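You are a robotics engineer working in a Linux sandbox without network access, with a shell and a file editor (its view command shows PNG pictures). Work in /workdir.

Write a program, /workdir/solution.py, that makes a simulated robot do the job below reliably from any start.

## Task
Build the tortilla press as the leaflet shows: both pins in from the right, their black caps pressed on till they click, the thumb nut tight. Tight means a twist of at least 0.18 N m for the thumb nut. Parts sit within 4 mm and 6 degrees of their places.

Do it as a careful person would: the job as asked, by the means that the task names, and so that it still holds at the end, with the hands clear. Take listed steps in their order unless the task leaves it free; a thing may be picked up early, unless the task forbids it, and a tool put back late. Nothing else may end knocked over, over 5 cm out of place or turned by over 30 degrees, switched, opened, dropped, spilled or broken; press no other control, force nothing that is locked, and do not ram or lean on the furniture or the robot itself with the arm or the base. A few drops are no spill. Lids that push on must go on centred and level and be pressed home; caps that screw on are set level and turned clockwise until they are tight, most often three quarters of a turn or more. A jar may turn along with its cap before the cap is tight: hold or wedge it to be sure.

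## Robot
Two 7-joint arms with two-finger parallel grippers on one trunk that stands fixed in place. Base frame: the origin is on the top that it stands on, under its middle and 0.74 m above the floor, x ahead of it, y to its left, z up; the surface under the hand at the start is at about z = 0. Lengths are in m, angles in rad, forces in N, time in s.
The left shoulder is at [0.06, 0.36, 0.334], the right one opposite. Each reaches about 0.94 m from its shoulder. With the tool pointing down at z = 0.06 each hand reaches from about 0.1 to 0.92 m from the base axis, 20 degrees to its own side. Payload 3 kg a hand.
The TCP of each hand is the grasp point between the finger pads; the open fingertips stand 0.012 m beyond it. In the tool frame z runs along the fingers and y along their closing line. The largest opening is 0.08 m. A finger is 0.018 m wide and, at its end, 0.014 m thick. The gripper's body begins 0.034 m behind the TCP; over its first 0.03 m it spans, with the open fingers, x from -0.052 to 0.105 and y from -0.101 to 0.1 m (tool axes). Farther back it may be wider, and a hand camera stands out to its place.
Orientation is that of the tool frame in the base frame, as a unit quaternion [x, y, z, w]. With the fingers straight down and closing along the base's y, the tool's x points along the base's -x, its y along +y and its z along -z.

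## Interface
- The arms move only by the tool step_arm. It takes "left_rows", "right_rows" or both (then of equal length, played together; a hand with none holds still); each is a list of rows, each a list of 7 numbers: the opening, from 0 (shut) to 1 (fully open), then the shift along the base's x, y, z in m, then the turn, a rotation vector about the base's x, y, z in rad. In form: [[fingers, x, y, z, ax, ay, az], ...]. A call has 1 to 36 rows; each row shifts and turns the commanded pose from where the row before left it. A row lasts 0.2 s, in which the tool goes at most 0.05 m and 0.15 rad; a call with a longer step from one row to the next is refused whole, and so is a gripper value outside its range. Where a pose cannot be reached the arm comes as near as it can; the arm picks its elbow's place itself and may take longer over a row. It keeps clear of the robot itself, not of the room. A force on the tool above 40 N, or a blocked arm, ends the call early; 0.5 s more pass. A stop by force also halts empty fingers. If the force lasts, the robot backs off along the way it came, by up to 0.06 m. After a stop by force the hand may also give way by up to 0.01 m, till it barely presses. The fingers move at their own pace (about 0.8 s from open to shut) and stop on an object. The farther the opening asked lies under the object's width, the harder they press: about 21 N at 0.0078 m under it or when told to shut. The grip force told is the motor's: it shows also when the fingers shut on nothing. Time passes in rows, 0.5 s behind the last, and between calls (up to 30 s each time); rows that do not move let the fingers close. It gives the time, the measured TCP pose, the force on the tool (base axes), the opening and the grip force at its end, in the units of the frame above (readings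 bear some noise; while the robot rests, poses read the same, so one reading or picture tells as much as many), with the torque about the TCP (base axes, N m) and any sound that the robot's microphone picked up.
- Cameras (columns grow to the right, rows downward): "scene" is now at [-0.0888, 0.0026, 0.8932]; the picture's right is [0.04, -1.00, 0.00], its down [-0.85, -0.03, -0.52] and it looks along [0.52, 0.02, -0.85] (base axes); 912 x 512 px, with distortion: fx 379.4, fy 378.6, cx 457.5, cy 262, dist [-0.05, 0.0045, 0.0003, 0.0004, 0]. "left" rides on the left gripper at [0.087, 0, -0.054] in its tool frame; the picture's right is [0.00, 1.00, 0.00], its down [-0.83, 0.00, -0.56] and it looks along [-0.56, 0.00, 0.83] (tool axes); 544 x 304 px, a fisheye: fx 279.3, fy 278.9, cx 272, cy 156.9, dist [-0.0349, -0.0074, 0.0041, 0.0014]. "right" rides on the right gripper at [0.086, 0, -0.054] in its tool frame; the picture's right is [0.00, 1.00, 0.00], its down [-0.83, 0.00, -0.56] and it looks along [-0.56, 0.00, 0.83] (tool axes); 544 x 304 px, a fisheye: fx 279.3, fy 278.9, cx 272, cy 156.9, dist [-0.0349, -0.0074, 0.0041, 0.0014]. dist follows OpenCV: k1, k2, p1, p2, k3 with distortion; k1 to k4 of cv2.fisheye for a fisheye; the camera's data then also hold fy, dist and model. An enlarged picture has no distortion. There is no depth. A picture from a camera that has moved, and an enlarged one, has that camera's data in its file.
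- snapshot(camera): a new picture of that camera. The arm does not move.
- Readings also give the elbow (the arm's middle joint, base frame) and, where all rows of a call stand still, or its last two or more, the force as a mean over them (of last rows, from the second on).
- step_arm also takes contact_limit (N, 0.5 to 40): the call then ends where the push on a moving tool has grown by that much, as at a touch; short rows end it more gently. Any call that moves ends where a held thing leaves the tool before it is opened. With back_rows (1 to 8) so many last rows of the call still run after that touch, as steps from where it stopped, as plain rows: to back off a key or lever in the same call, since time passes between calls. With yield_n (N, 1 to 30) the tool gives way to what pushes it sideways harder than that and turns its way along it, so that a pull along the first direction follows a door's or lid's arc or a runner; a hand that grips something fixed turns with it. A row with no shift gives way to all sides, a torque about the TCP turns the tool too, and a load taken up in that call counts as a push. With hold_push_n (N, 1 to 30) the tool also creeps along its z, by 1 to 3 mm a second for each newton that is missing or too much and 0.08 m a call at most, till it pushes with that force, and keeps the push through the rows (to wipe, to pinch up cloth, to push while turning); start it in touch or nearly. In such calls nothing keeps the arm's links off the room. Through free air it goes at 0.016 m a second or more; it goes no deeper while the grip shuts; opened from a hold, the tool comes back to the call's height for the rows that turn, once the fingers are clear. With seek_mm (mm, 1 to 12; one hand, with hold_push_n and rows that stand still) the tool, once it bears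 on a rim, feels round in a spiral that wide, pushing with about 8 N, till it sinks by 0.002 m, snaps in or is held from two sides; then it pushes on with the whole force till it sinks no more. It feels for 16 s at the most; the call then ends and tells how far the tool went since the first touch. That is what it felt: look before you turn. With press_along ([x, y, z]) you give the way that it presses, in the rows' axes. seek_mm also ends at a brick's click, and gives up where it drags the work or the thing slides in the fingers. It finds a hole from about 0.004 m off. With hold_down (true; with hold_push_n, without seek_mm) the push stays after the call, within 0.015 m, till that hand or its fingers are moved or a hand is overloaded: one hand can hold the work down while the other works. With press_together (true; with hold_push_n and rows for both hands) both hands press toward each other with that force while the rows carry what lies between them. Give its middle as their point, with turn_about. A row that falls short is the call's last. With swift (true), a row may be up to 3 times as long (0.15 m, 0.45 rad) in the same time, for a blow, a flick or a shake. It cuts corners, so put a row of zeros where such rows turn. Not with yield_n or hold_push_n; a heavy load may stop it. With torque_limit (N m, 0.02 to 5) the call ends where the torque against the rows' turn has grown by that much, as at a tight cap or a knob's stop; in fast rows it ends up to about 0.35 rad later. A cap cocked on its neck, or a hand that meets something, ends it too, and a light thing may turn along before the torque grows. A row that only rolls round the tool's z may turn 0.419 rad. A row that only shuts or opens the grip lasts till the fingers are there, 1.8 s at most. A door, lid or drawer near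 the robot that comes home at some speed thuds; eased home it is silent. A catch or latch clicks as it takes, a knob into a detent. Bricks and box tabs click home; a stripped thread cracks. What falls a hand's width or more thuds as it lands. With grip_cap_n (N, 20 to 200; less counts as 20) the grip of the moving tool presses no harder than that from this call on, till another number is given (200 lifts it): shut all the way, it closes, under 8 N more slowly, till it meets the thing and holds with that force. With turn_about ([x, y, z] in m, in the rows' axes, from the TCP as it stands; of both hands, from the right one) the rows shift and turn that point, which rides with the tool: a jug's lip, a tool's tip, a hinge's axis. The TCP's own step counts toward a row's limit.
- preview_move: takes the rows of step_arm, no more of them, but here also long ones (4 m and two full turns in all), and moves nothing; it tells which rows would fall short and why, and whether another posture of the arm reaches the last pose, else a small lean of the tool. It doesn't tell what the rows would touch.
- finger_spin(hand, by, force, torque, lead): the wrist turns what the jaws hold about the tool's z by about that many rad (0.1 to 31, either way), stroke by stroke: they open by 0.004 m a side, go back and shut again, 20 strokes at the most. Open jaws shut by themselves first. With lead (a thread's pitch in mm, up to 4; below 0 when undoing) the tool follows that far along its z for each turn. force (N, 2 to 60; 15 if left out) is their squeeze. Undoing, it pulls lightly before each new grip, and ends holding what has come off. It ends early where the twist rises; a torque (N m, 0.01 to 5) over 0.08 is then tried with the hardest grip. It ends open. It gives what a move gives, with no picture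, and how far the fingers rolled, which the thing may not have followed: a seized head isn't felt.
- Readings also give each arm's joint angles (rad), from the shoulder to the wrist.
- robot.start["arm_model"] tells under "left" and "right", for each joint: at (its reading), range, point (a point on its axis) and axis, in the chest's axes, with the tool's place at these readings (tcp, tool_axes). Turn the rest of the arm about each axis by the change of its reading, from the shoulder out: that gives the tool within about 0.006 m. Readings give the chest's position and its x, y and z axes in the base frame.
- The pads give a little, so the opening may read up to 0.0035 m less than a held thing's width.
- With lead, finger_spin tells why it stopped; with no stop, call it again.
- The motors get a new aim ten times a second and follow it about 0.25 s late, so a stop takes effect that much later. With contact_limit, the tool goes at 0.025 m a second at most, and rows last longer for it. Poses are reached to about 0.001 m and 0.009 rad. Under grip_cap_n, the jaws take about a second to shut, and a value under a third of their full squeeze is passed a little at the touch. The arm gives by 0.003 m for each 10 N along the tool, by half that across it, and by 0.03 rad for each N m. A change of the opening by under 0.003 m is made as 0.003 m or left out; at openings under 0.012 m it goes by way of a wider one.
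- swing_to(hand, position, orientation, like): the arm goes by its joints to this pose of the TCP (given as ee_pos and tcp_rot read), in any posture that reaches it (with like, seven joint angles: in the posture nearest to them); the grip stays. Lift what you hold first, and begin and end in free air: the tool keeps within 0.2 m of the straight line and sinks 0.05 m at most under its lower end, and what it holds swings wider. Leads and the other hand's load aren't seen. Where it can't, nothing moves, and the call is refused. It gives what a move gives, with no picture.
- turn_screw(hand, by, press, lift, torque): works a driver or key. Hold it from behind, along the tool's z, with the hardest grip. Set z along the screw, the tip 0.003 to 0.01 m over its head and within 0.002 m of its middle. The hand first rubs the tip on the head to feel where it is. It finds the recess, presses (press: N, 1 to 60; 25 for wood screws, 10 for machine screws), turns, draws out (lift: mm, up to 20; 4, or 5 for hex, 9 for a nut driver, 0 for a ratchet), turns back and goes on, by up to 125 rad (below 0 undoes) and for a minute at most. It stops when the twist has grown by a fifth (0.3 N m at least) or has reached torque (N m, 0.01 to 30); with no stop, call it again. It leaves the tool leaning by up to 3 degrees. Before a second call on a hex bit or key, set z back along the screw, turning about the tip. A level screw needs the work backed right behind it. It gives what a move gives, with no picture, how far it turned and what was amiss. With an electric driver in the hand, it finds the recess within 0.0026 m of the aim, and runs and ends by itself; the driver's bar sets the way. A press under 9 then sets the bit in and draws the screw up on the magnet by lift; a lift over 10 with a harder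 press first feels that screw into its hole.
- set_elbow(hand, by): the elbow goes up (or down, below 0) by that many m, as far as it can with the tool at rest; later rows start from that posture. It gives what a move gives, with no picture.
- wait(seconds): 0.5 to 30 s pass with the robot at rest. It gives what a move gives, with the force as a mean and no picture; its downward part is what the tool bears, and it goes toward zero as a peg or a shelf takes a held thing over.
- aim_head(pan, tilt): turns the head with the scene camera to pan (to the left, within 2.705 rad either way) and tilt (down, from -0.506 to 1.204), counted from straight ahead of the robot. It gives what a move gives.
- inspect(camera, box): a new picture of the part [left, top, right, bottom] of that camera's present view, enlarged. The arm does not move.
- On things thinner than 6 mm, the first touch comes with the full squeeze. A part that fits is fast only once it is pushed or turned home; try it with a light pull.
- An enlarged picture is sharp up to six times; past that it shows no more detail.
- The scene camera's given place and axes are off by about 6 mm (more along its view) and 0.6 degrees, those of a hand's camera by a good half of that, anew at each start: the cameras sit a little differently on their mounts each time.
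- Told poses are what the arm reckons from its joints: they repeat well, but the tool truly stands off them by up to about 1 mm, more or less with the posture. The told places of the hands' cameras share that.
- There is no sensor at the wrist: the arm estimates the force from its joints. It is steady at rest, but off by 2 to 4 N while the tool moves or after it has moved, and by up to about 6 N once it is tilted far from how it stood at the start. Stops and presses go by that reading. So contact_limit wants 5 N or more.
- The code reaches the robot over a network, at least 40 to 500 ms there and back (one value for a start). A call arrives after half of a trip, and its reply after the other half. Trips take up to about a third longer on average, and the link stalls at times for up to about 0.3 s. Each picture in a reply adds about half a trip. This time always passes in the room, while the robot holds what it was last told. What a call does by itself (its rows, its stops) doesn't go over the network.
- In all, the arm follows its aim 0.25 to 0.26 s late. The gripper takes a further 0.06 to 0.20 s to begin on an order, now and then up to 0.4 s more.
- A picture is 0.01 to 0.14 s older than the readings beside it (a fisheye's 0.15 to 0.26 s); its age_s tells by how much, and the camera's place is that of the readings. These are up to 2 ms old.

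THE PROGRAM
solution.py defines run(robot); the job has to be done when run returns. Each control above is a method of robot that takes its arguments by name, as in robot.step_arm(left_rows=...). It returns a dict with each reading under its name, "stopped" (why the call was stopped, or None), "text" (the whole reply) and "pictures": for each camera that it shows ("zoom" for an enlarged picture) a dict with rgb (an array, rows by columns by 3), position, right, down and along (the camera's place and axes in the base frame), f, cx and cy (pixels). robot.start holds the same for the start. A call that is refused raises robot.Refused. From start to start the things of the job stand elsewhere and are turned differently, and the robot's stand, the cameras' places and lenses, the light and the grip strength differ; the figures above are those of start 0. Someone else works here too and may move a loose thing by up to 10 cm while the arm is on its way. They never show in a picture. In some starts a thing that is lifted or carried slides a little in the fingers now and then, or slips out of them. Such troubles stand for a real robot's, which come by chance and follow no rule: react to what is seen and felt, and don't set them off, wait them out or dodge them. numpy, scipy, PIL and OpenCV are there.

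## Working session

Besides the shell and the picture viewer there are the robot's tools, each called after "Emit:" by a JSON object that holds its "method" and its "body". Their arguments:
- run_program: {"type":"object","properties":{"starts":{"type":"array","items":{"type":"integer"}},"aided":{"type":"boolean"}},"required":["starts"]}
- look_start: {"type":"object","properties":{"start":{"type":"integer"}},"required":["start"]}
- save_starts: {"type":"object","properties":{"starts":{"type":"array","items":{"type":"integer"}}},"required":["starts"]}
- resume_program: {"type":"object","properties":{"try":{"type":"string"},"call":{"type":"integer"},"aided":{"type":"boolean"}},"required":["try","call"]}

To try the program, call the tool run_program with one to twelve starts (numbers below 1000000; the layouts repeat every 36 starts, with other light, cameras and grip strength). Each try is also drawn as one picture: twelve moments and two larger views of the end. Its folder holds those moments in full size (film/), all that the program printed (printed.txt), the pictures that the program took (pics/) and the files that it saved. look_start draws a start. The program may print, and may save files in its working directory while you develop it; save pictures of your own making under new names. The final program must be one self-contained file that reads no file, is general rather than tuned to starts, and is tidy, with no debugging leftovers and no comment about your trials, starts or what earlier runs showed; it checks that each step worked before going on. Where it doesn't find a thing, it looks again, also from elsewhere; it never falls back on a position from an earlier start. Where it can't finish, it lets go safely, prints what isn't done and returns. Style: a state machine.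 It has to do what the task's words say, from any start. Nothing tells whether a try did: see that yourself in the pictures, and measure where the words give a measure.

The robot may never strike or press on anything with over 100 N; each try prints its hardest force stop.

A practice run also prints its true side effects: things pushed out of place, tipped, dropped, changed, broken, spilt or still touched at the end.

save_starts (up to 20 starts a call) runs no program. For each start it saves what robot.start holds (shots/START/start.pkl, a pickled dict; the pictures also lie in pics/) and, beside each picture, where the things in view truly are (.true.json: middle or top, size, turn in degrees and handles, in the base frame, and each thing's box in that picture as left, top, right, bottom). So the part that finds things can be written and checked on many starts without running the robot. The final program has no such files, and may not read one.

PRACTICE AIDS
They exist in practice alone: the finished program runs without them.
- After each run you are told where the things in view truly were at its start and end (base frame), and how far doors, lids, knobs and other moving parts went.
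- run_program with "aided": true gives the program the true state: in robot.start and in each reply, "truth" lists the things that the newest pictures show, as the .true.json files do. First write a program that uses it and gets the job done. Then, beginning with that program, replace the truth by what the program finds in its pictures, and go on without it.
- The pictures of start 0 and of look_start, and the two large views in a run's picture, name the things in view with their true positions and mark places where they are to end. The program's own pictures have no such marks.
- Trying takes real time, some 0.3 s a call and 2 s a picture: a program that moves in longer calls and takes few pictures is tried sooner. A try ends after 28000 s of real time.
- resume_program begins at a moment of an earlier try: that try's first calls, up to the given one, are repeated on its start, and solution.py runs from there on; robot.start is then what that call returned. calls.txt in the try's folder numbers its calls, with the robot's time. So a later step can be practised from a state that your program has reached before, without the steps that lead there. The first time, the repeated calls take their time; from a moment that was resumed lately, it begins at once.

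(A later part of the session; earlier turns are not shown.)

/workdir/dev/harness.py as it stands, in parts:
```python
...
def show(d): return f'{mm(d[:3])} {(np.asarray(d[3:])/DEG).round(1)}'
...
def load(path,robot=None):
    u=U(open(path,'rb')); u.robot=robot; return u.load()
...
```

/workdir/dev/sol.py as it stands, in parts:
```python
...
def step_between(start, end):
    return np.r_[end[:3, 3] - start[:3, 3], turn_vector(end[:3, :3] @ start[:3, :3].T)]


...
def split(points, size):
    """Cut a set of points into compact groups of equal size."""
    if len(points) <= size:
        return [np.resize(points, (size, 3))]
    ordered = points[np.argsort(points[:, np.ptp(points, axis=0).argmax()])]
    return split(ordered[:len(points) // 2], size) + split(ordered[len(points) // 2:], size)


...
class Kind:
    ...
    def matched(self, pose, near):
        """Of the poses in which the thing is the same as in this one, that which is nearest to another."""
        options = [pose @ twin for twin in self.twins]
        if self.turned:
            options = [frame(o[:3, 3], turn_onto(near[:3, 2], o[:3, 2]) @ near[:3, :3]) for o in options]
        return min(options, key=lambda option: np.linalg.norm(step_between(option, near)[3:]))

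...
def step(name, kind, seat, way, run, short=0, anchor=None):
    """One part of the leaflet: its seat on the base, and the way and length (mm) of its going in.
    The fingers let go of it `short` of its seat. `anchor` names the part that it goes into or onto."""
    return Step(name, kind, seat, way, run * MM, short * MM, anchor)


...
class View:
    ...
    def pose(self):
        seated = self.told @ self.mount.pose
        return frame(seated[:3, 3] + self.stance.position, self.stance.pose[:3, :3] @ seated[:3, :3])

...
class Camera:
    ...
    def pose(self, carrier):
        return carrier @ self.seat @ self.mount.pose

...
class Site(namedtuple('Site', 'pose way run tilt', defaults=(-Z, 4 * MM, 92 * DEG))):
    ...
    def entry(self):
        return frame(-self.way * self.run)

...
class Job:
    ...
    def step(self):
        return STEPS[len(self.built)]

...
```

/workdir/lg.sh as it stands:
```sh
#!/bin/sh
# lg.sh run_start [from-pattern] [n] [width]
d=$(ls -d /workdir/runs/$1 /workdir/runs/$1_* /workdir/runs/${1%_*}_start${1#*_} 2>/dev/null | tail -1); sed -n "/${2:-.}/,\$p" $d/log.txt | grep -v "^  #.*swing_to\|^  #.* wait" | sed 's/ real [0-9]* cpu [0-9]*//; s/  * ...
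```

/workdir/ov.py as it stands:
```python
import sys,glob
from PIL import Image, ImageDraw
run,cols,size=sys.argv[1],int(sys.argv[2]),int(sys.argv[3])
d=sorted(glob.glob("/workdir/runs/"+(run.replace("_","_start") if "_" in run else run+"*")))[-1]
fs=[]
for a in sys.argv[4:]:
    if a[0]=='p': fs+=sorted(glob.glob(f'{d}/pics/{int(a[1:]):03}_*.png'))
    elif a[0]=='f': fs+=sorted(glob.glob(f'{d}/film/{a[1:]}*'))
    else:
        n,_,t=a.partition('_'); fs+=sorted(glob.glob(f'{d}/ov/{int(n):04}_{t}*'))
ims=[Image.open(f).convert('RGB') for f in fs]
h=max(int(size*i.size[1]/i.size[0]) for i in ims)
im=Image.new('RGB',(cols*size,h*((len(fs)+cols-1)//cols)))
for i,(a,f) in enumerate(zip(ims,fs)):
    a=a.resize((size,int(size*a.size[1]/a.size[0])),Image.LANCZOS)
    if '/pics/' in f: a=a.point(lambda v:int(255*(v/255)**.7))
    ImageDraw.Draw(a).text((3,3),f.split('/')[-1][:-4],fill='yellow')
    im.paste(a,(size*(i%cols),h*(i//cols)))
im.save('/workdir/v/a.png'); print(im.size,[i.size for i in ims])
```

View /workdir/v/b.png

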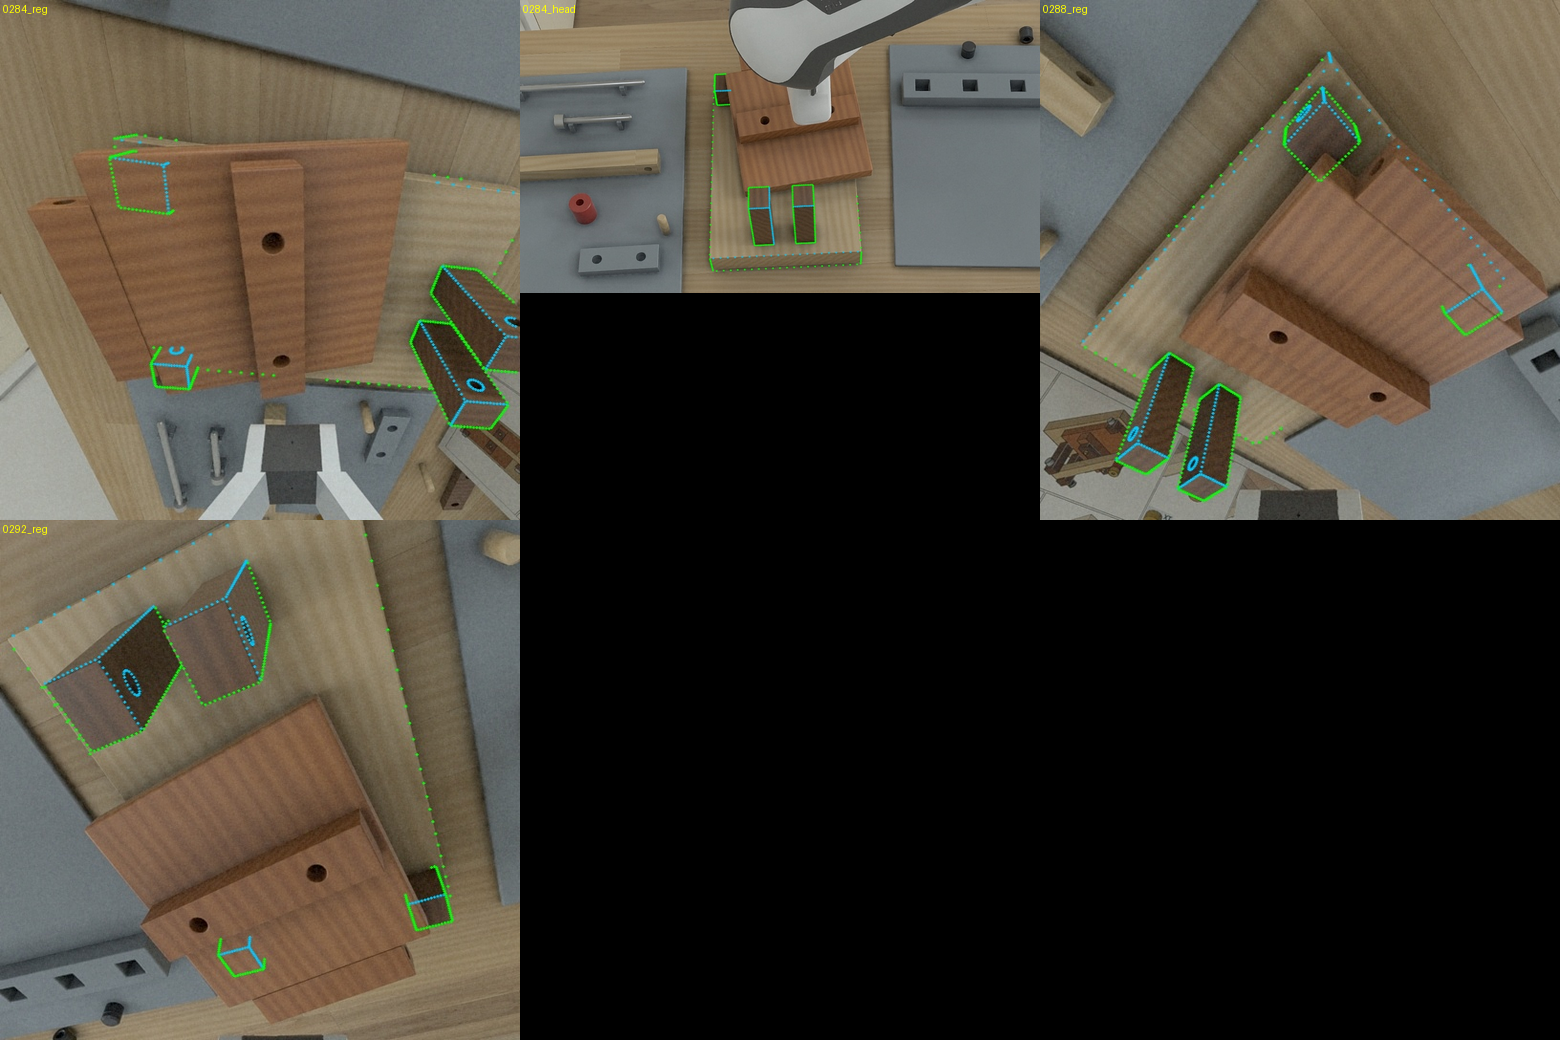

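View /workdir/v/a.png

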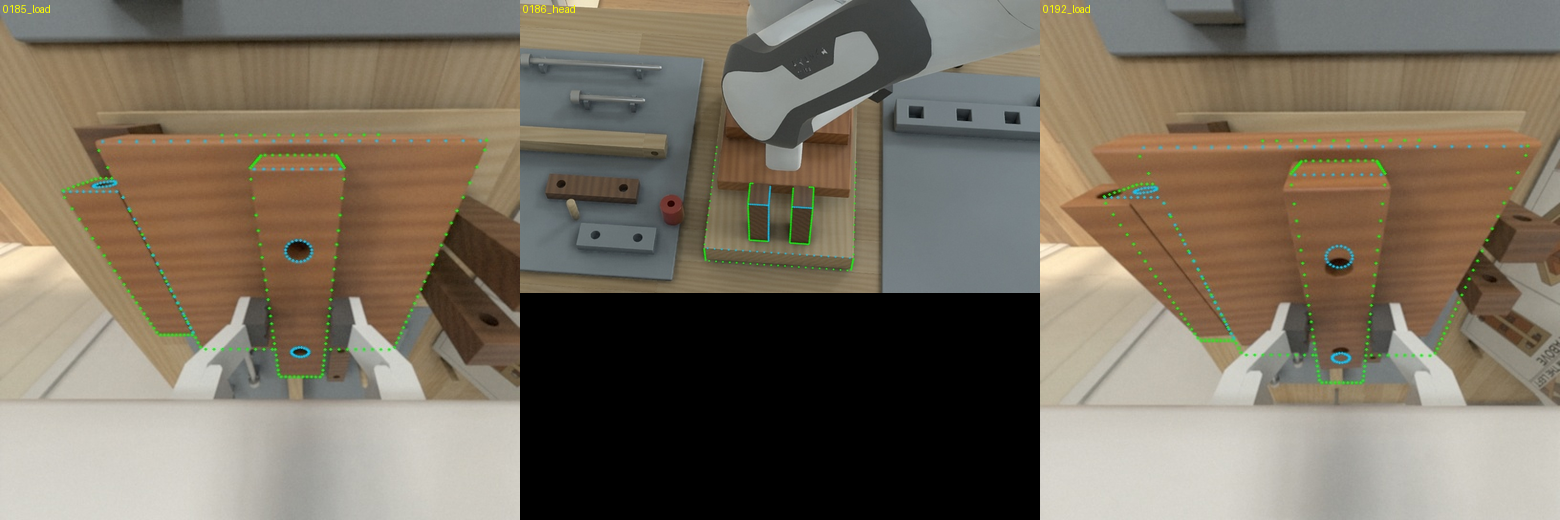

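```bash
cd /workdir && ./lg.sh 032_4 "brace .cap of the long" 32 200; echo ...;  ./lg.sh 032_4 "brace .cap of the short" 200 200 | grep -A4 "== .*insert" | grep -v "^--" | head -30; echo; ./lg.sh 032_0 "brace .cap of the short" 200 200 | grep -B5 -A6 "== .*insert" | head -24
```

```text
== #231 brace [cap of the long pin]
 #232 t368 l 1r [0. 0. 0.] -> [419.8 360. 419.6] F[1.8 0.3 -1.3] w0.0 G24 
 #235 t373 l 6r [0. 0. -40.] -> [581.7 133.4 47.9] F[0. 0.5 -0.1] w0.0 G25 
 #236 t375 l 3r [0. -4. 0.] -> [581.3 129.6 48.1] F[0.3 2. -0.7] w0.0 G24 
== #236 line_up [cap of the long pin]
 load True 0.87 d [0.1 0.2 -0.1] [0.1 0. 0.4]
 register 0.78 132/176 483/611 d [-0.6 -0.8 2. ] [0. -0. 0.1] at [479.4 23.2 1.5] head [0.9 -0.7 0.7]
 confirm long pin 0.78 0.78/0.91/0.1 0.00/0.00/0.0 off [-1.3 -0.9 0.2] [0.3 0. 0.2]
 #239 t377 r 6r [0.5 -0.6 -38.7] -> [579.3 -90.3 50.9] F[-1.8 -0.3 -0.6] w17.0 G31 
 load True 0.90 d [0.1 0.1 -0.1] [0. -0. 0.]
 register 0.78 40/51 451/576 d [-0. 0.1 0.1] [-0. 0. -0.] at [479.4 23.2 1.6] head [0.9 -0.6 0.7]
 confirm long pin 0.75 0.00/0.00/0.0 0.00/0.00/0.0 off [-1.1 0. 0.5] [-0.4 -0. -0.2]
 #242 t380 r 5r [-0.4 0.2 1.9] -> [579.4 -90. 52.1] F[-2. 0.6 0. ] w17.0 G31 
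 load True 0.89 d [0.1 -0. -0.1] [0. -0. 0.1]
 register 0.77 33/44 451/576 d [0.1 -0.2 0. ] [0. 0. 0.1] at [479.5 23.1 1.7] head [1. -0.9 0.7]
 confirm long pin 0.52 0.00/0.00/0.0 0.82/0.86/0.1 off [-1.8 -0.3 3.6] [-0.5 -0. 0.8]
 #245 t383 r 5r [1.2 0.1 3.1] -> [580. -90.3 55.2] F[-2. 0.3 -1.8] w17.0 G31 
== #245 insert [cap of the long pin]
 #246 t385 r 6r [0. 17.8 0. ] {'contact_limit': 8} -> [581.1 -83.2 55.5] F[-0.7 -2.5 0. ] w17.0 G31 STOP
  4 (right hand): touch
 #247 t386 r 5r [0. -4. 0.] -> [580.6 -87.3 55.4] F[-2.1 1.2 0.4] w17.0 G31 
 #248 t387 r 5r [0. 14.9 0. ] {'contact_limit': 8} -> [580.2 -81.3 55.7] F[-0.7 0.6 0.6] w17.0 G31 STOP
  3 (right hand): touch
PRINT Trouble: the cap of the long pin does not go in
== #248 recover [cap of the long pin]
 #249 t389 l 5r [0. 8. 40.] -> [582.4 141.8 87.7] F[1.1 -0.7 -1. ] w0.0 G24 
 #250 t390 r 1r [0. -8.7 0. ] -> [580.2 -89.8 55.2] F[-1.8 2.5 -0.1] w17.0 G31 
 #251 t391 r 5r [-1.3 0.3 33.7] -> [578.9 -89.7 89.2] F[-1.7 1.7 -0.7] w17.0 G31 
== #251 carry [cap of the long pin]
 load True 0.90 d [0.2 -0.1 0.1] [-0. 0. -0.1]
== #254 brace [cap of the long pin]
 #255 t395 l 1r [0. 0. 0.] -> [582.4 141.7 87.7] F[1.1 -0.6 -0.9] w0.0 G24 
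...
== #431 insert [cap of the short pin]
 #432 t656 r 6r [-0.1 18.1 0. ] {'contact_limit': 8} -> [382.5 -38.2 98.9] F[-4.2 -0.2 -1. ] w17.0 G31 STOP
  4 (right hand): touch
 #433 t658 r 5r [0. -4. 0.] -> [382. -42.4 98.3] F[-3.3 1.8 -0.5] w17.0 G31 
 #434 t659 r 5r [0. 12.9 0. ] {'contact_limit': 8} -> [383. -37.4 98.8] F[-2.7 1.2 -0.5] w17.0 G31 STOP
== #451 insert [cap of the short pin]
 #452 t680 r 6r [-0.1 17.5 0. ] {'contact_limit': 8} -> [383.4 -40.4 98.6] F[-1.9 2.1 1. ] w17.0 G31 STOP
  4 (right hand): touch
 #453 t682 r 5r [0. -4. 0.] -> [382.6 -44.4 98.4] F[-1.9 3.2 -0.2] w17.0 G31 
 #454 t683 r 5r [-0.1 14.3 0. ] {'contact_limit': 8} -> [382.7 -38.7 98.7] F[-1.4 -0.7 -1.1] w17.0 G31 STOP
== #471 insert [cap of the short pin]
 #472 t703 r 6r [-0.1 17.2 0. ] {'contact_limit': 8} -> [382.8 -39.6 99. ] F[-3.3 -0.4 0.7] w17.0 G31 STOP
  4 (right hand): touch
 #473 t705 r 5r [0. -4. 0.] -> [382.3 -43.2 99.1] F[-3. 1.9 -0.3] w17.0 G31 
 #474 t706 r 5r [-0.1 13.3 0. ] {'contact_limit': 8} -> [383. -37.2 99.5] F[-1.1 0.9 0.3] w17.0 G31 STOP
== #516 insert [cap of the short pin]
 #517 t776 r 6r [-0.1 17.3 0. ] {'contact_limit': 8} -> [380.5 -30.9 101.8] F[-3.2 -1.1 1.3] w17.3 G31 
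 #518 t777 l 3r [0. -2. -0.] -> [382.7 81.8 105.6] F[2. 4. -1.] w0.0 G24 
 #518 t777 r 3r [-0. 2. 0.] -> [380.7 -31. 101.8] F[-2.4 -5. 1. ] w17.3 G31 
 #519 t778 l 3r [0. -2. -0.] -> [382.6 81.1 106. ] F[1.6 8.8 -0.2] w0.0 G24 
== #545 insert [red grip]
 #546 t820 l 12r [0. 0. -45.6] {'contact_limit': 8} -> [587.6 25.3 129.6] F[2.4 0.7 -0.1] w25.0 G31 
 #547 t821 l 3r [1. -0.5 0. ] {'contact_limit': 8} -> [588.5 25.4 129.6] F[1.5 0.7 0. ] w25.0 G31 
 #548 t822 l 1r [0. 0. 0.] -> [588.5 25.4 129.6] F[2.3 0.6 -0.3] w41.9 
 #549 t824 l 6r [5.3 19.7 56.4] -> [593.9 44.8 185.7] F[2. -0.8 -0.9] w41.9 

 #505 t881 r 6r [0.5 -1.7 -37.7] -> [432.2 -45.6 99.2] F[0.8 -1.1 -0.9] w17.4 G21 
 load True 0.91 d [0. -0.1 0. ] [-0. -0.2 0.1]
 register 0.68 131/177 360/574 d [-0. -0.1 0.3] [0. -0. -0.1] at [529.7 22.5 0.4] head [0.2 -0.6 0.3]
 confirm short pin 0.82 0.73/0.42/0.1 0.82/0.63/0.2 off [0.4 1. -0. ] [0.3 0. 0.1]
 #508 t884 r 5r [0.2 -0.1 0.4] -> [432.2 -45.7 99.1] F[0.6 -1.3 0.6] w17.4 G21 
== #508 insert [cap of the short pin]
 #509 t886 r 6r [0. 17.4 0. ] {'contact_limit': 8} -> [433.2 -35.4 99.6] F[1.3 -2.7 1.6] w17.4 G22 STOP
  5 (right hand): touch
 #510 t887 r 5r [0. -4. 0.] -> [433.3 -40.3 99.3] F[-0.3 -0.5 -1.1] w17.4 G21 
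 #511 t888 r 5r [0. 11. 0.] {'contact_limit': 8} -> [434. -34.3 99.7] F[1.4 -2.3 -1. ] w17.4 G21 STOP
  4 (right hand): touch
PRINT Trouble: the cap of the short pin does not go in
--
 confirm short pin 0.82 0.74/0.41/0.1 0.92/0.89/0.1 off [0.5 0. -0.1] [0.4 -0. 0.6]
 #525 t905 r 6r [0.4 1.5 -40.3] -> [433.1 -44.6 99.1] F[0.6 -2. -0.4] w17.4 G21 
 load True 0.92 d [-0. 0. -0.1] [0. -0.1 -0. ]
 register 0.75 138/174 418/572 d [0.3 -0.4 0.3] [-0. -0. -0.] at [529.7 23.3 0.4] head [0.3 -0.2 0.1]
 confirm short pin 0.77 0.79/0.39/0.1 0.85/0.94/0.1 off [0.8 0.3 -0.3] [0.4 -0. 0.2]
== #527 insert [cap of the short pin]
 #528 t907 r 6r [0. 17.5 0. ] {'contact_limit': 8} -> [433.3 -37.5 99.3] F[0.8 -1.3 -0.9] w17.4 G21 STOP
  4 (right hand): touch
 #529 t909 r 5r [0. -4. 0.] -> [433.4 -41.1 99.3] F[0.2 -0.2 -2.3] w17.4 G21 
 #530 t910 r 5r [0. 14.6 0. ] {'contact_limit': 8} -> [433.7 -35.8 99.3] F[0.1 -4.1 0.2] w17.4 G21 STOP
  3 (right hand): touch
```

```bash
cd /workdir && ./lg.sh 032_4 "choose .cap of the short" 34 200; ls runs/032_start4/ov | awk -F_ '$1>=420 && $1<=432' | tr '\n' ' '
```

```text
== #405 choose [cap of the short pin]
 plan cap [649.8 -212.2 15. ] 3s right 2.9 g 0.8 (0, 1, 340, 0) pick 0.8/20 place 1.3/70 
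== #405 approach [cap of the short pin]
 #408 t620 r 1r [0. 0. 0.] -> [420.2 -360.3 419.8] F[-1.4 1.3 -1.3] w33.9 
 resight cap True 0.90 d [0.5 0.7 0.1] [-0. 0. 0.] at [650.3 -211.5 15.1] [0. 0. 1.]
 #412 t627 r 6r [0.5 10.9 -28.1] -> [650.1 -223.5 51.3] F[-2.3 -1.3 0.9] w33.9 
 resight cap True 0.90 d [0.1 -0.3 0.4] [-0. -0. 0.] at [650.4 -211.8 15.5] [-0. 0. 1.]
== #413 grasp [cap of the short pin]
 #414 t630 r 4r [0.1 10. -27.8] {'contact_limit': 8} -> [650. -213.4 23. ] F[-2.3 2. 2.1] w33.9 
 #415 t631 r 1r [0. 0. 0.] -> [650. -213.4 22.9] F[-2.4 2.1 2.6] w17.0 G31 
 #416 t633 r 5r [0. 0. 44.] -> [650.5 -213.7 66.7] F[-2.1 0.9 -0.9] w17.0 G31 
== #416 carry [cap of the short pin]
 load True 0.89 d [1.2 -0.3 -1.7] [-0.1 -0.3 0.1]
== #420 brace [cap of the short pin]
 #421 t642 l 1r [0. 0. 0.] -> [420.1 360.2 420.4] F[1.9 -1.9 -0.6] w0.0 G24 
 #424 t648 l 6r [0. 0. -40.] -> [381.9 89.2 104.8] F[1.5 -0.7 -1.1] w0.0 G24 
 #425 t649 l 3r [0. -4. 0.] -> [381.9 84.7 104.8] F[1.8 -0.2 -1.5] w0.0 G24 
== #425 line_up [cap of the short pin]
 load True 0.90 d [-0.1 -0.1 -0.1] [-0. 0.1 0. ]
 register 0.67 81/105 459/703 d [-0.3 -1.2 -0.4] [-0. 0. 0.2] at [479.2 22.7 -0.3] head [0.3 -1.3 0.1]
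 confirm short pin 0.86 0.00/0.00/0.0 0.86/0.91/0.3 off [-0.1 0. 0.3] [0. -0. -0.3]
 #428 t652 r 6r [0. -1.3 -40. ] -> [381.5 -47.8 99.5] F[-3.4 2.3 0.4] w17.0 G32 
 load True 0.86 d [-0. 0. 0.] [-0. 0. 0.]
 register 0.64 135/186 454/763 d [-0. -0.2 0.1] [0. -0. -0.1] at [479.2 22.5 -0.1] head [0.2 -1.2 0.1]
 confirm short pin 0.77 0.63/0.53/0.1 0.84/0.87/0.2 off [0.4 0.6 -0.4] [0.5 0. 0.1]
 #431 t655 r 5r [0.7 -0.1 -1.1] -> [382.6 -48. 98.4] F[-3.9 2.2 -0.5] w17.0 G31 
== #431 insert [cap of the short pin]
 #432 t656 r 6r [-0.1 18.1 0. ] {'contact_limit': 8} -> [382.5 -38.2 98.9] F[-4.2 -0.2 -1. ] w17.0 G31 STOP
  4 (right hand): touch
 #433 t658 r 5r [0. -4. 0.] -> [382. -42.4 98.3] F[-3.3 1.8 -0.5] w17.0 G31 
 #434 t659 r 5r [0. 12.9 0. ] {'contact_limit': 8} -> [383. -37.4 98.8] F[-2.7 1.2 -0.5] w17.0 G31 STOP
  4 (right hand): touch
PRINT Trouble: the cap of the short pin does not go in
== #434 recover [cap of the short pin]
0426_load.jpg 0427_conf.jpg 0427_head.jpg 0427_reg.jpg 0429_load.jpg 0430_conf.jpg 0430_head.jpg 0430_reg.jpg 
```

```bash
cd /workdir && python3 ov.py 032_4 3 520 413_see 417_load 430_conf 450_conf 515_conf 430_head
```

```text
(1560, 1040) [(544, 544), (544, 544), (544, 544), (544, 544), (544, 544), (912, 514)]
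```

View /workdir/v/a.png

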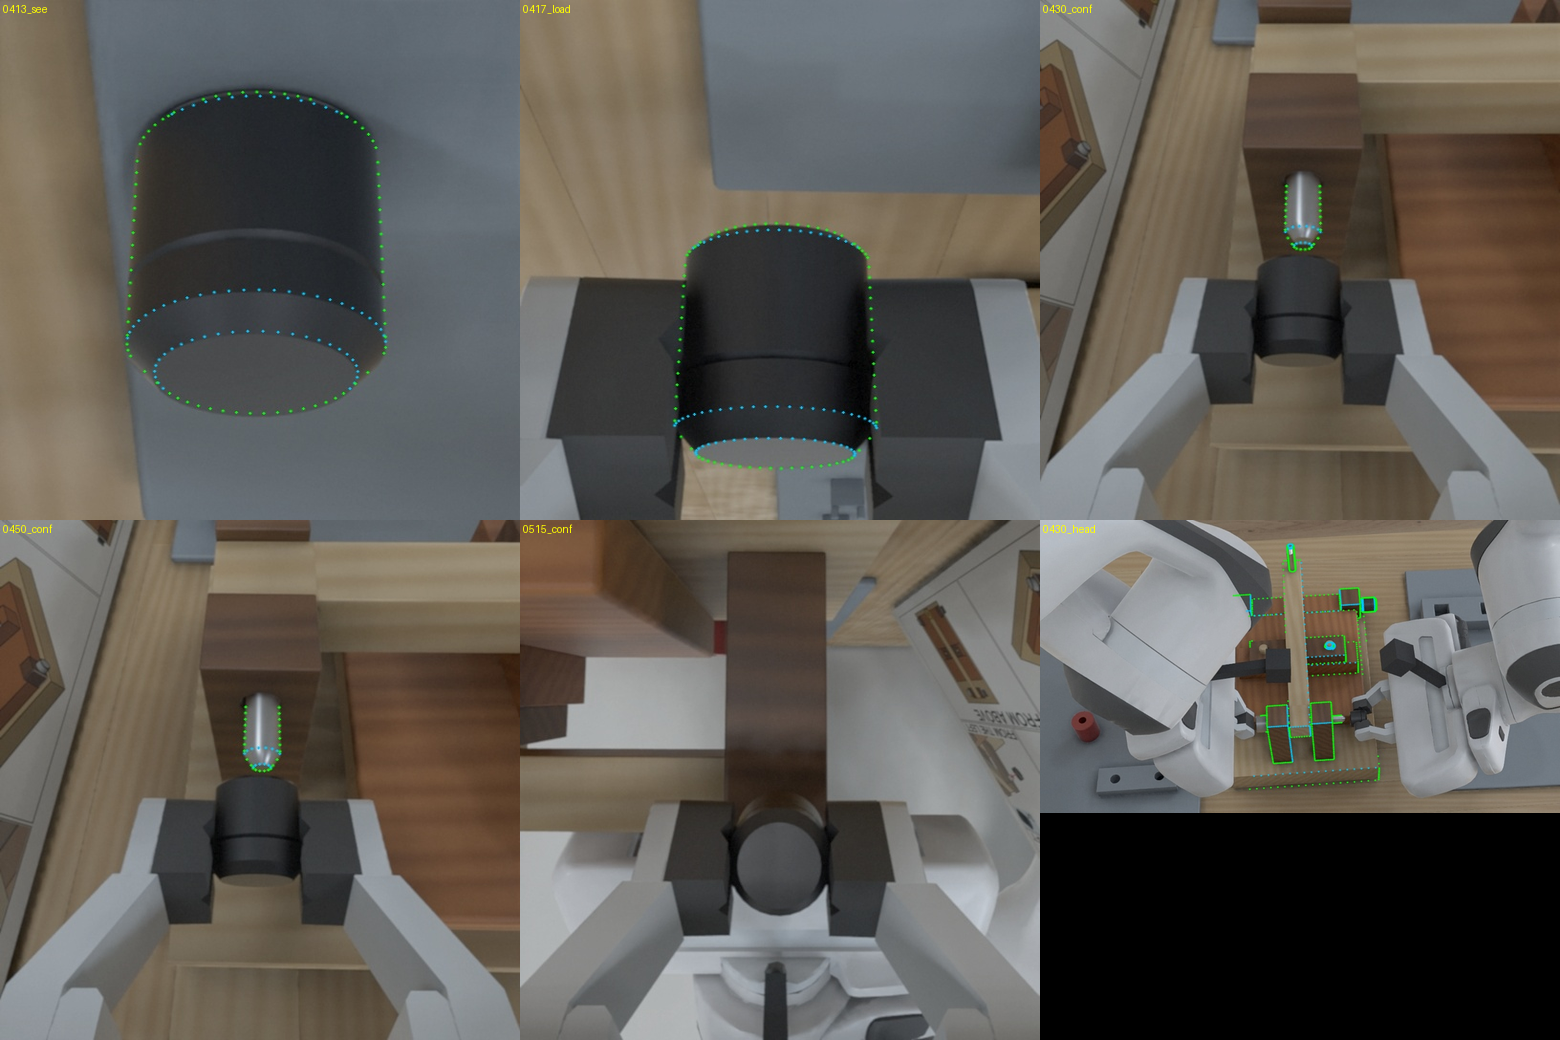

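```bash
cd /workdir && cat > dev/t40.py <<'E'
import sys,glob; from harness import *
for f in sorted(glob.glob('/workdir/runs/032_start*/ck/*_insert.pkl')):
    job,name=load(f); a=job.arm
    if job.step.name not in sys.argv[1:]: continue
    site=job.plan.site; want=job.part.kind.matched(site.entry@site.pose,job.part.pose)
    print(f.split('/')[3][4:],f.split('/')[-1][:4],job.step.name,a.name[0],'aim->pose',show(step_between(a.aim,a.pose)),'part',show(step_between(want,job.part.pose)),'tz',a.pose[:3,2].round(1),'tx',a.pose[:3,0].round(1))
E
cd dev && python3 t40.py plate lever "cap of the short pin" "cap of the long pin"; grep -h -A1 "== .* carry" ../runs/032_start*/log.txt | grep -v "^--" | paste - - | sed 's/real.*cpu [0-9]*//; s/  */ /g' | awk '{$1="";$2="";$3="";print}' | sort | grep -v "post" | cut -c1-90
```

```text
start0 0202 plate r aim->pose [-0.2 -0.  -0.4] [-0.1 -0.1  0. ] part [-0.1 -0.1 -0.4] [-0.1 -0.1  0. ] tz [ 0. -0. -1.] tx [ 0. -1.  0.]
start0 0285 cap of the long pin r aim->pose [-0.1 -0.3 -0.5] [-0.1  0.  -0.3] part [-0.  -0.4 -0.4] [-0.1  0.  -0.3] tz [ 0.1  0.3 -0.9] tx [ 0.  -0.9 -0.3]
start0 0448 lever l aim->pose [ 0.4 -0.1  0.2] [ 0.  -0.2 -0.3] part [0.4 0.2 0.1] [ 0.  -0.3 -0.1] tz [ 0. -0. -1.] tx [-1.  0. -0.]
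start0 0508 cap of the short pin r aim->pose [-0.4  0.1 -0.4] [ 0.2 -0.1  0.1] part [-0.4  0.1 -0.3] [0.2 0.  0.1] tz [ 0.   0.8 -0.6] tx [-0.   0.6  0.8]
start0 0527 cap of the short pin r aim->pose [ 0.1 -0.2 -0.1] [0.2 0.  0. ] part [-0.   0.  -0.1] [ 0.  -0.   0.1] tz [ 0.   0.8 -0.6] tx [-0.   0.6  0.8]
start0 0547 cap of the short pin r aim->pose [-0.4 -0.4  0.5] [-0.2  0.  -0.2] part [-0.3 -0.4  0.5] [-0.2  0.  -0.2] tz [ 0.   0.8 -0.6] tx [-0.   0.6  0.8]
start0 0590 cap of the short pin r aim->pose [ 0.2 -0.3  0.2] [-0.2  0.   0.3] part [ 0.2 -0.4  0.2] [-0.2  0.   0.3] tz [-0.1  0.6 -0.8] tx [-0.1 -0.8 -0.6]
start13 0164 plate r aim->pose [ 0.2 -0.  -0.3] [0.1 0.2 0.2] part [-0.1 -0.  -0.5] [0.2 0.2 0.1] tz [-0.  0. -1.] tx [-0. -1. -0.]
start13 0233 cap of the long pin r aim->pose [-0.2  0.  -0.4] [-0.1 -0.  -0.1] part [-0.2 -0.  -0.4] [-0.1  0.  -0.1] tz [ 0.  0. -1.] tx [0. 1. 0.]
start13 0357 lever l aim->pose [-0.1  0.5 -0.1] [ 0.  -0.1 -0.1] part [-0.1  0.6 -0.1] [ 0.  -0.1 -0.1] tz [ 0.  0. -1.] tx [-1.  0. -0.]
start13 0439 cap of the short pin r aim->pose [0.  0.  0.1] [ 0.1 -0.  -0.2] part [0.1 0.1 0. ] [ 0.1 -0.  -0.2] tz [ 0.   0.9 -0.5] tx [-0.  -0.5 -0.9]
start14 0163 plate r aim->pose [-0.1 -0.9  0.1] [-0.2 -0.  -0. ] part [-0.2 -1.  -0. ] [-0.1 -0.1  0. ] tz [-0. -0. -1.] tx [-0. -1.  0.]
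start4 0163 plate r aim->pose [-0.4 -0.   0.1] [-0.1  0.2 -0.1] part [-0.5  0.   0.1] [-0.1  0.2 -0. ] tz [-0.  0. -1.] tx [-0.  1.  0.]
start4 0245 cap of the long pin r aim->pose [-0.3 -0.3 -0.2] [-0.  -0.   0.2] part [-0.3 -0.3 -0.3] [-0.  -0.   0.2] tz [ 0.1  0.3 -0.9] tx [ 0.1 -0.9 -0.3]
start4 0267 cap of the long pin r aim->pose [-0.3  0.1 -0. ] [-0.   0.   0.2] part [-0.2 -0.1  0.1] [ 0.1 -0.   0.3] tz [ 0.1  0.3 -0.9] tx [ 0.  -0.9 -0.3]
start4 0371 lever l aim->pose [-0.3  0.4 -0.3] [-0.2  0.1 -0.1] part [-0.2  0.4 -0.2] [-0.2  0.1 -0.2] tz [ 0. -0. -1.] tx [-1.  0. -0.]
start4 0431 cap of the short pin r aim->pose [ 0.4 -0.6  0. ] [-0.   0.  -0.2] part [ 0.4 -0.6 -0. ] [-0.   0.  -0.2] tz [-0.   0.9 -0.3] tx [-0.   0.3  0.9]
start4 0451 cap of the short pin r aim->pose [-0.   0.  -0.3] [-0.1 -0.   0.1] part [-0.1  0.  -0.4] [-0.1 -0.   0.1] tz [-0.   0.9 -0.3] tx [-0.   0.3  0.9]
start4 0471 cap of the short pin r aim->pose [ 0.1  0.3 -0.2] [ 0.  -0.1  0. ] part [ 0.1  0.3 -0.2] [0. 0. 0.] tz [-0.   0.9 -0.3] tx [0.  0.3 0.9]
start4 0516 cap of the short pin r aim->pose [ 0.3  0.2 -0.4] [0.3 0.  0.2] part [ 0.3  0.2 -0.3] [0.3 0.  0.2] tz [-0.   0.8 -0.6] tx [ 0.  -0.6 -0.8]
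start8 0187 plate r aim->pose [ 0.2 -0.3 -0.6] [-0.2  0.  -0.2] part [ 0.1 -0.6 -0.7] [-0.2  0.  -0.2] tz [ 0.  0. -1.] tx [-0. -1. -0.]
start8 0223 plate r aim->pose [-0.2 -0.2  0.2] [-0.   0.2 -0.1] part [-0.4 -0.2 -0.1] [-0.1  0.2 -0.1] tz [-0.  0. -1.] tx [-0. -1.  0.]
   [cap of the long pin] load True 0.86 d [ 0.1 -0.7 0.1] [ 0. -0.2 0.2]
   [cap of the long pin] load True 0.90 d [ 0.2 -0.1 0.1] [-0. 0. -0.1]
   [cap of the long pin] load True 0.93 d [-0.4 -0.4 -0.7] [0.1 0.4 0. ]
   [cap of the long pin] load True 0.94 d [ 0.2 -0.7 0.1] [-0. -0. -0.1]
   [cap of the long pin] load True 0.94 d [-0.4 -0.5 -0.7] [0. 0.3 0. ]
   [cap of the long pin] load True 0.97 d [-0.1 -0.6 -0.4] [-0. 0.1 -0.1]
   [cap of the short pin] load True 0.76 d [ 3.8 -0.4 -4.7] [-0. 6.6 0. ]
   [cap of the short pin] load True 0.89 d [ 1.2 -0.3 -1.7] [-0.1 -0.3 0.1]
   [cap of the short pin] load True 0.92 d [-0. -0.1 -0. ] [ 0. 0.2 -0. ]
   [cap of the short pin] load True 0.93 d [ 0.1 -0.1 0.1] [ 0. 0.1 -0. ]
   [cap of the short pin] load True 0.93 d [-0.2 -0.5 -0.5] [0. 0.1 0. ]
   [cap of the short pin] load True 0.94 d [-0.2 -0.7 -0.4] [0. 0.1 0. ]
   [cap of the short pin] load True 0.95 d [ 0.1 -0. 0.2] [-0. -0.1 0. ]
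   [cap of the short pin] load True 0.95 d [-0. -0.1 0.1] [ 0. -0.1 -0. ]
   [cap of the short pin] load True 0.99 d [ 0.1 -0.3 -0.1] [-0. -0. -0.1]
   [left dowel] load True 0.78 d [ 1.2 -0.4 -1.4] [-0.2 0.5 0.1]
   [left dowel] load True 0.80 d [ 0.2 -0.3 0.2] [-0. -0. -0.1]
   [left dowel] load True 0.87 d [-0. -0.9 -0.2] [0.6 0.3 0. ]
   [lever] load True 0.96 d [-0. -0.1 -0.1] [-0. 0.2 -0. ]
   [lever] load True 0.98 d [-0. -0.3 -0.1] [-0.1 0.1 0.1]
   [lever] load True 0.99 d [ 0. -0.3 -0. ] [-0.1 0. -0.1]
   [long pin] load True 0.75 d [ 0.1 -0.3 -0.1] [0. 0.3 0.1]
   [long pin] load True 0.87 d [-0. -0.3 -0.1] [0. 0.1 0. ]
   [long pin] load True 0.90 d [ 0.2 -0.4 -0.1] [0. 0.2 0. ]
   [plate] load False 0.89 d [0. 0. 0.] [0. 0. 0.]
   [plate] load False 0.89 d [0. 0. 0.] [0. 0. 0.]
   [plate] load True 0.71 d [ 0.1 -0.2 -0. ] [-0. -0.1 -0. ]
   [plate] load True 0.77 d [-0.1 -0.2 -0.3] [-0.2 0.2 -0.1]
   [plate] load True 0.77 d [-0.2 -0.1 -0. ] [0.1 0.1 0.1]
   [plate] load True 0.77 d [-0.3 -0.1 -0.2] [ 0. -0.1 0.1]
   [plate] load True 0.79 d [ 0.2 -0.2 -0.1] [ 0. 0. -0.]
   [plate] load True 0.83 d [-0.1 -0.2 -0.2] [0. 0. 0.1]
   [plate] load True 0.87 d [-0.2 -0.1 -0.2] [-0.1 0. 0.1]
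   [pressure block] load True 0.66 d [ 0. -0.4 0. ] [-0. -0.1 -0.2]
   [pressure block] load True 0.84 d [-0. -0.6 -0.2] [ 0. -0.2 -0.4]
   [pressure block] load True 0.84 d [-0.1 -0.2 -0.2] [ 0. -0.3 -0.1]
   [red grip] load True 0.62 d [ 0.1 -0.3 0.1] [ 0.1 -0.1 -0. ]
   [red grip] load True 0.94 d [-0.2 -0.5 -0.4] [0.4 0.3 0.1]
   [red grip] load True 0.96 d [-0.1 -0.3 -0.3] [0.1 0.2 0.1]
   [right dowel] load True 0.76 d [-0. -0.2 -0.3] [-0.2 0.4 -0. ]
   [right dowel] load True 0.77 d [ 0.9 -0.3 1.8] [ 0. -10.8 0. ]
   [right dowel] load True 0.80 d [-0. -0.5 -0.2] [-0.3 0.2 0. ]
   [right dowel] load True 0.87 d [-0.3 -0.8 -0.4] [-0. 0.2 -0.2]
   [right dowel] load True 0.92 d [ 0. -0.4 -0. ] [ 0. 0. -0.3]
   [short pin] load True 0.83 d [ 0.2 -0.2 -0. ] [ 0. 0. -0.1]
   [short pin] load True 0.88 d [-0.1 -0.4 -0.3] [-0. 0.3 -0.1]
   [short pin] load True 0.92 d [ 0.1 -0.4 -0.1] [-0. 0.1 -0.2]
   [thumb nut] load True 0.76 d [-0.1 0. -0.1] [0. 0.1 0. ]
   [thumb nut] load True 0.96 d [-0.3 -0.4 -0.5] [-0.1 0.1 -0. ]
   [thumb nut] load True 0.97 d [ 0. -0.1 -0. ] [-0.1 -0. -0. ]
   [thumb nut] load True 0.98 d [-0.1 -0.2 -0.1] [ 0. -0.1 -0. ]
   [thumb nut] load True 1.01 d [-0.2 -0.6 -0.3] [-0.1 0.1 0. ]
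```

```bash
cd /workdir && cat dev/ed.py; sed -n '/^class Shape/,$p' src/10_geometry.py | sed -n '/def outline/,$p'; sed -n '/^class Estimate/,/^def /p' src/*.py | head -50; ls runs/032_start27/fits | grep find | head -30 | tr '\n' ' '
```

```text
def sub(path, old, new):
    p='/workdir/src/'+path if not path.startswith('/') else path
    s=open(p).read()
    assert s.count(old)==1, (s.count(old), old)
    open(p,'w').write(s.replace(old,new))
def between(path, start, end, new):
    p='/workdir/src/'+path if not path.startswith('/') else path
    s=open(p).read()
    assert s.count(start)==1, (s.count(start), start)
    i=s.index(start); j=s.index(end,i+1) if end else len(s)
    open(p,'w').write(s[:i]+new+s[j:])
    def outline(self, eye):
        """Edge points that face the eye (own frame): points, tangents, and outward
        normals, which are zero where the edge isn't part of the silhouette."""
        points, tangents, first, second = self.edges.transpose(1, 0, 2)
        sight = unit(eye - points)
        a, b = (sight * first).sum(1), (sight * second).sum(1)
        keep = np.maximum(a, b) > 0.1
        outward = (first + second) * (np.minimum(a, b) < 0)[:, None]
        found = [(points[keep], tangents[keep], outward[keep])]
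        if len(self.sides):
            eye = eye - self.lathe_at
            radius, height, nr, nz = self.sides.T
            cosine = (radius - nz * (eye[2] - height) / nr) / max(np.hypot(*eye[:2]), 1e-6)
            keep = np.abs(cosine) < 0.98
            radius, height, nr, nz = self.sides[keep].T[:, :, None]
            for sign in (-1, 1):
                angle = np.arctan2(eye[1], eye[0]) + sign * np.arccos(cosine[keep])
                radial = np.stack([np.cos(angle), np.sin(angle), 0 * angle], 1)
                found.append((self.lathe_at + radial * radius + Z * height,
                              Z * nr - radial * nz, radial * nr + Z * nz))
        return tuple(np.concatenate(column) for column in zip(*found))
class Estimate:
    """A pose that a fit may adjust, with what was believed about it beforehand."""

    def __init__(self, pose=None, shape=None, shift=1.0, rotation=1.0):
        self.pose = np.eye(4) if pose is None else pose
        self.shape, self.riders = shape, []
        self.believe(shift, rotation)

    def believe(self, shift, rotation, axes=np.eye(3)):
        """Take the present pose as known within these spreads along and about the axes."""
        scaled = np.kron(np.eye(2), axes) / np.r_[np.broadcast_to(shift, 3), np.broadcast_to(rotation, 3)]
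        self.prior, self.info = self.pose, scaled @ scaled.T
        return self

    def move_to(self, pose):
        """Give it a new pose, and take along what rides on it."""
        for rider in self.riders:
            rider.pose = pose @ inverse(self.pose) @ rider.pose
        self.pose = pose

    @property
    def position(self):
        return self.pose[:3, 3]

    @property
    def solids(self):
        return self.shape.solids.moved(self.pose)


def told_pose(picture):
0013_find.pkl 0053_find.pkl 0059_find.pkl 0065_find.pkl 0071_find.pkl 0077_find.pkl 0083_find.pkl 0089_find.pkl 0095_find.pkl 0101_find.pkl 0107_find.pkl 0113_find.pkl 0119_find.pkl 0125_find.pkl 0131_find.pkl 0137_find.pkl 0143_find.pkl 0149_find.pkl 0155_find.pkl 0161_find.pkl 0167_find.pkl 0173_find.pkl 0300_find.pkl 0311_find.pkl 0317_find.pkl 0323_find.pkl 0329_find.pkl 0337_find.pkl 0345_find.pkl 0351_find.pkl 
```

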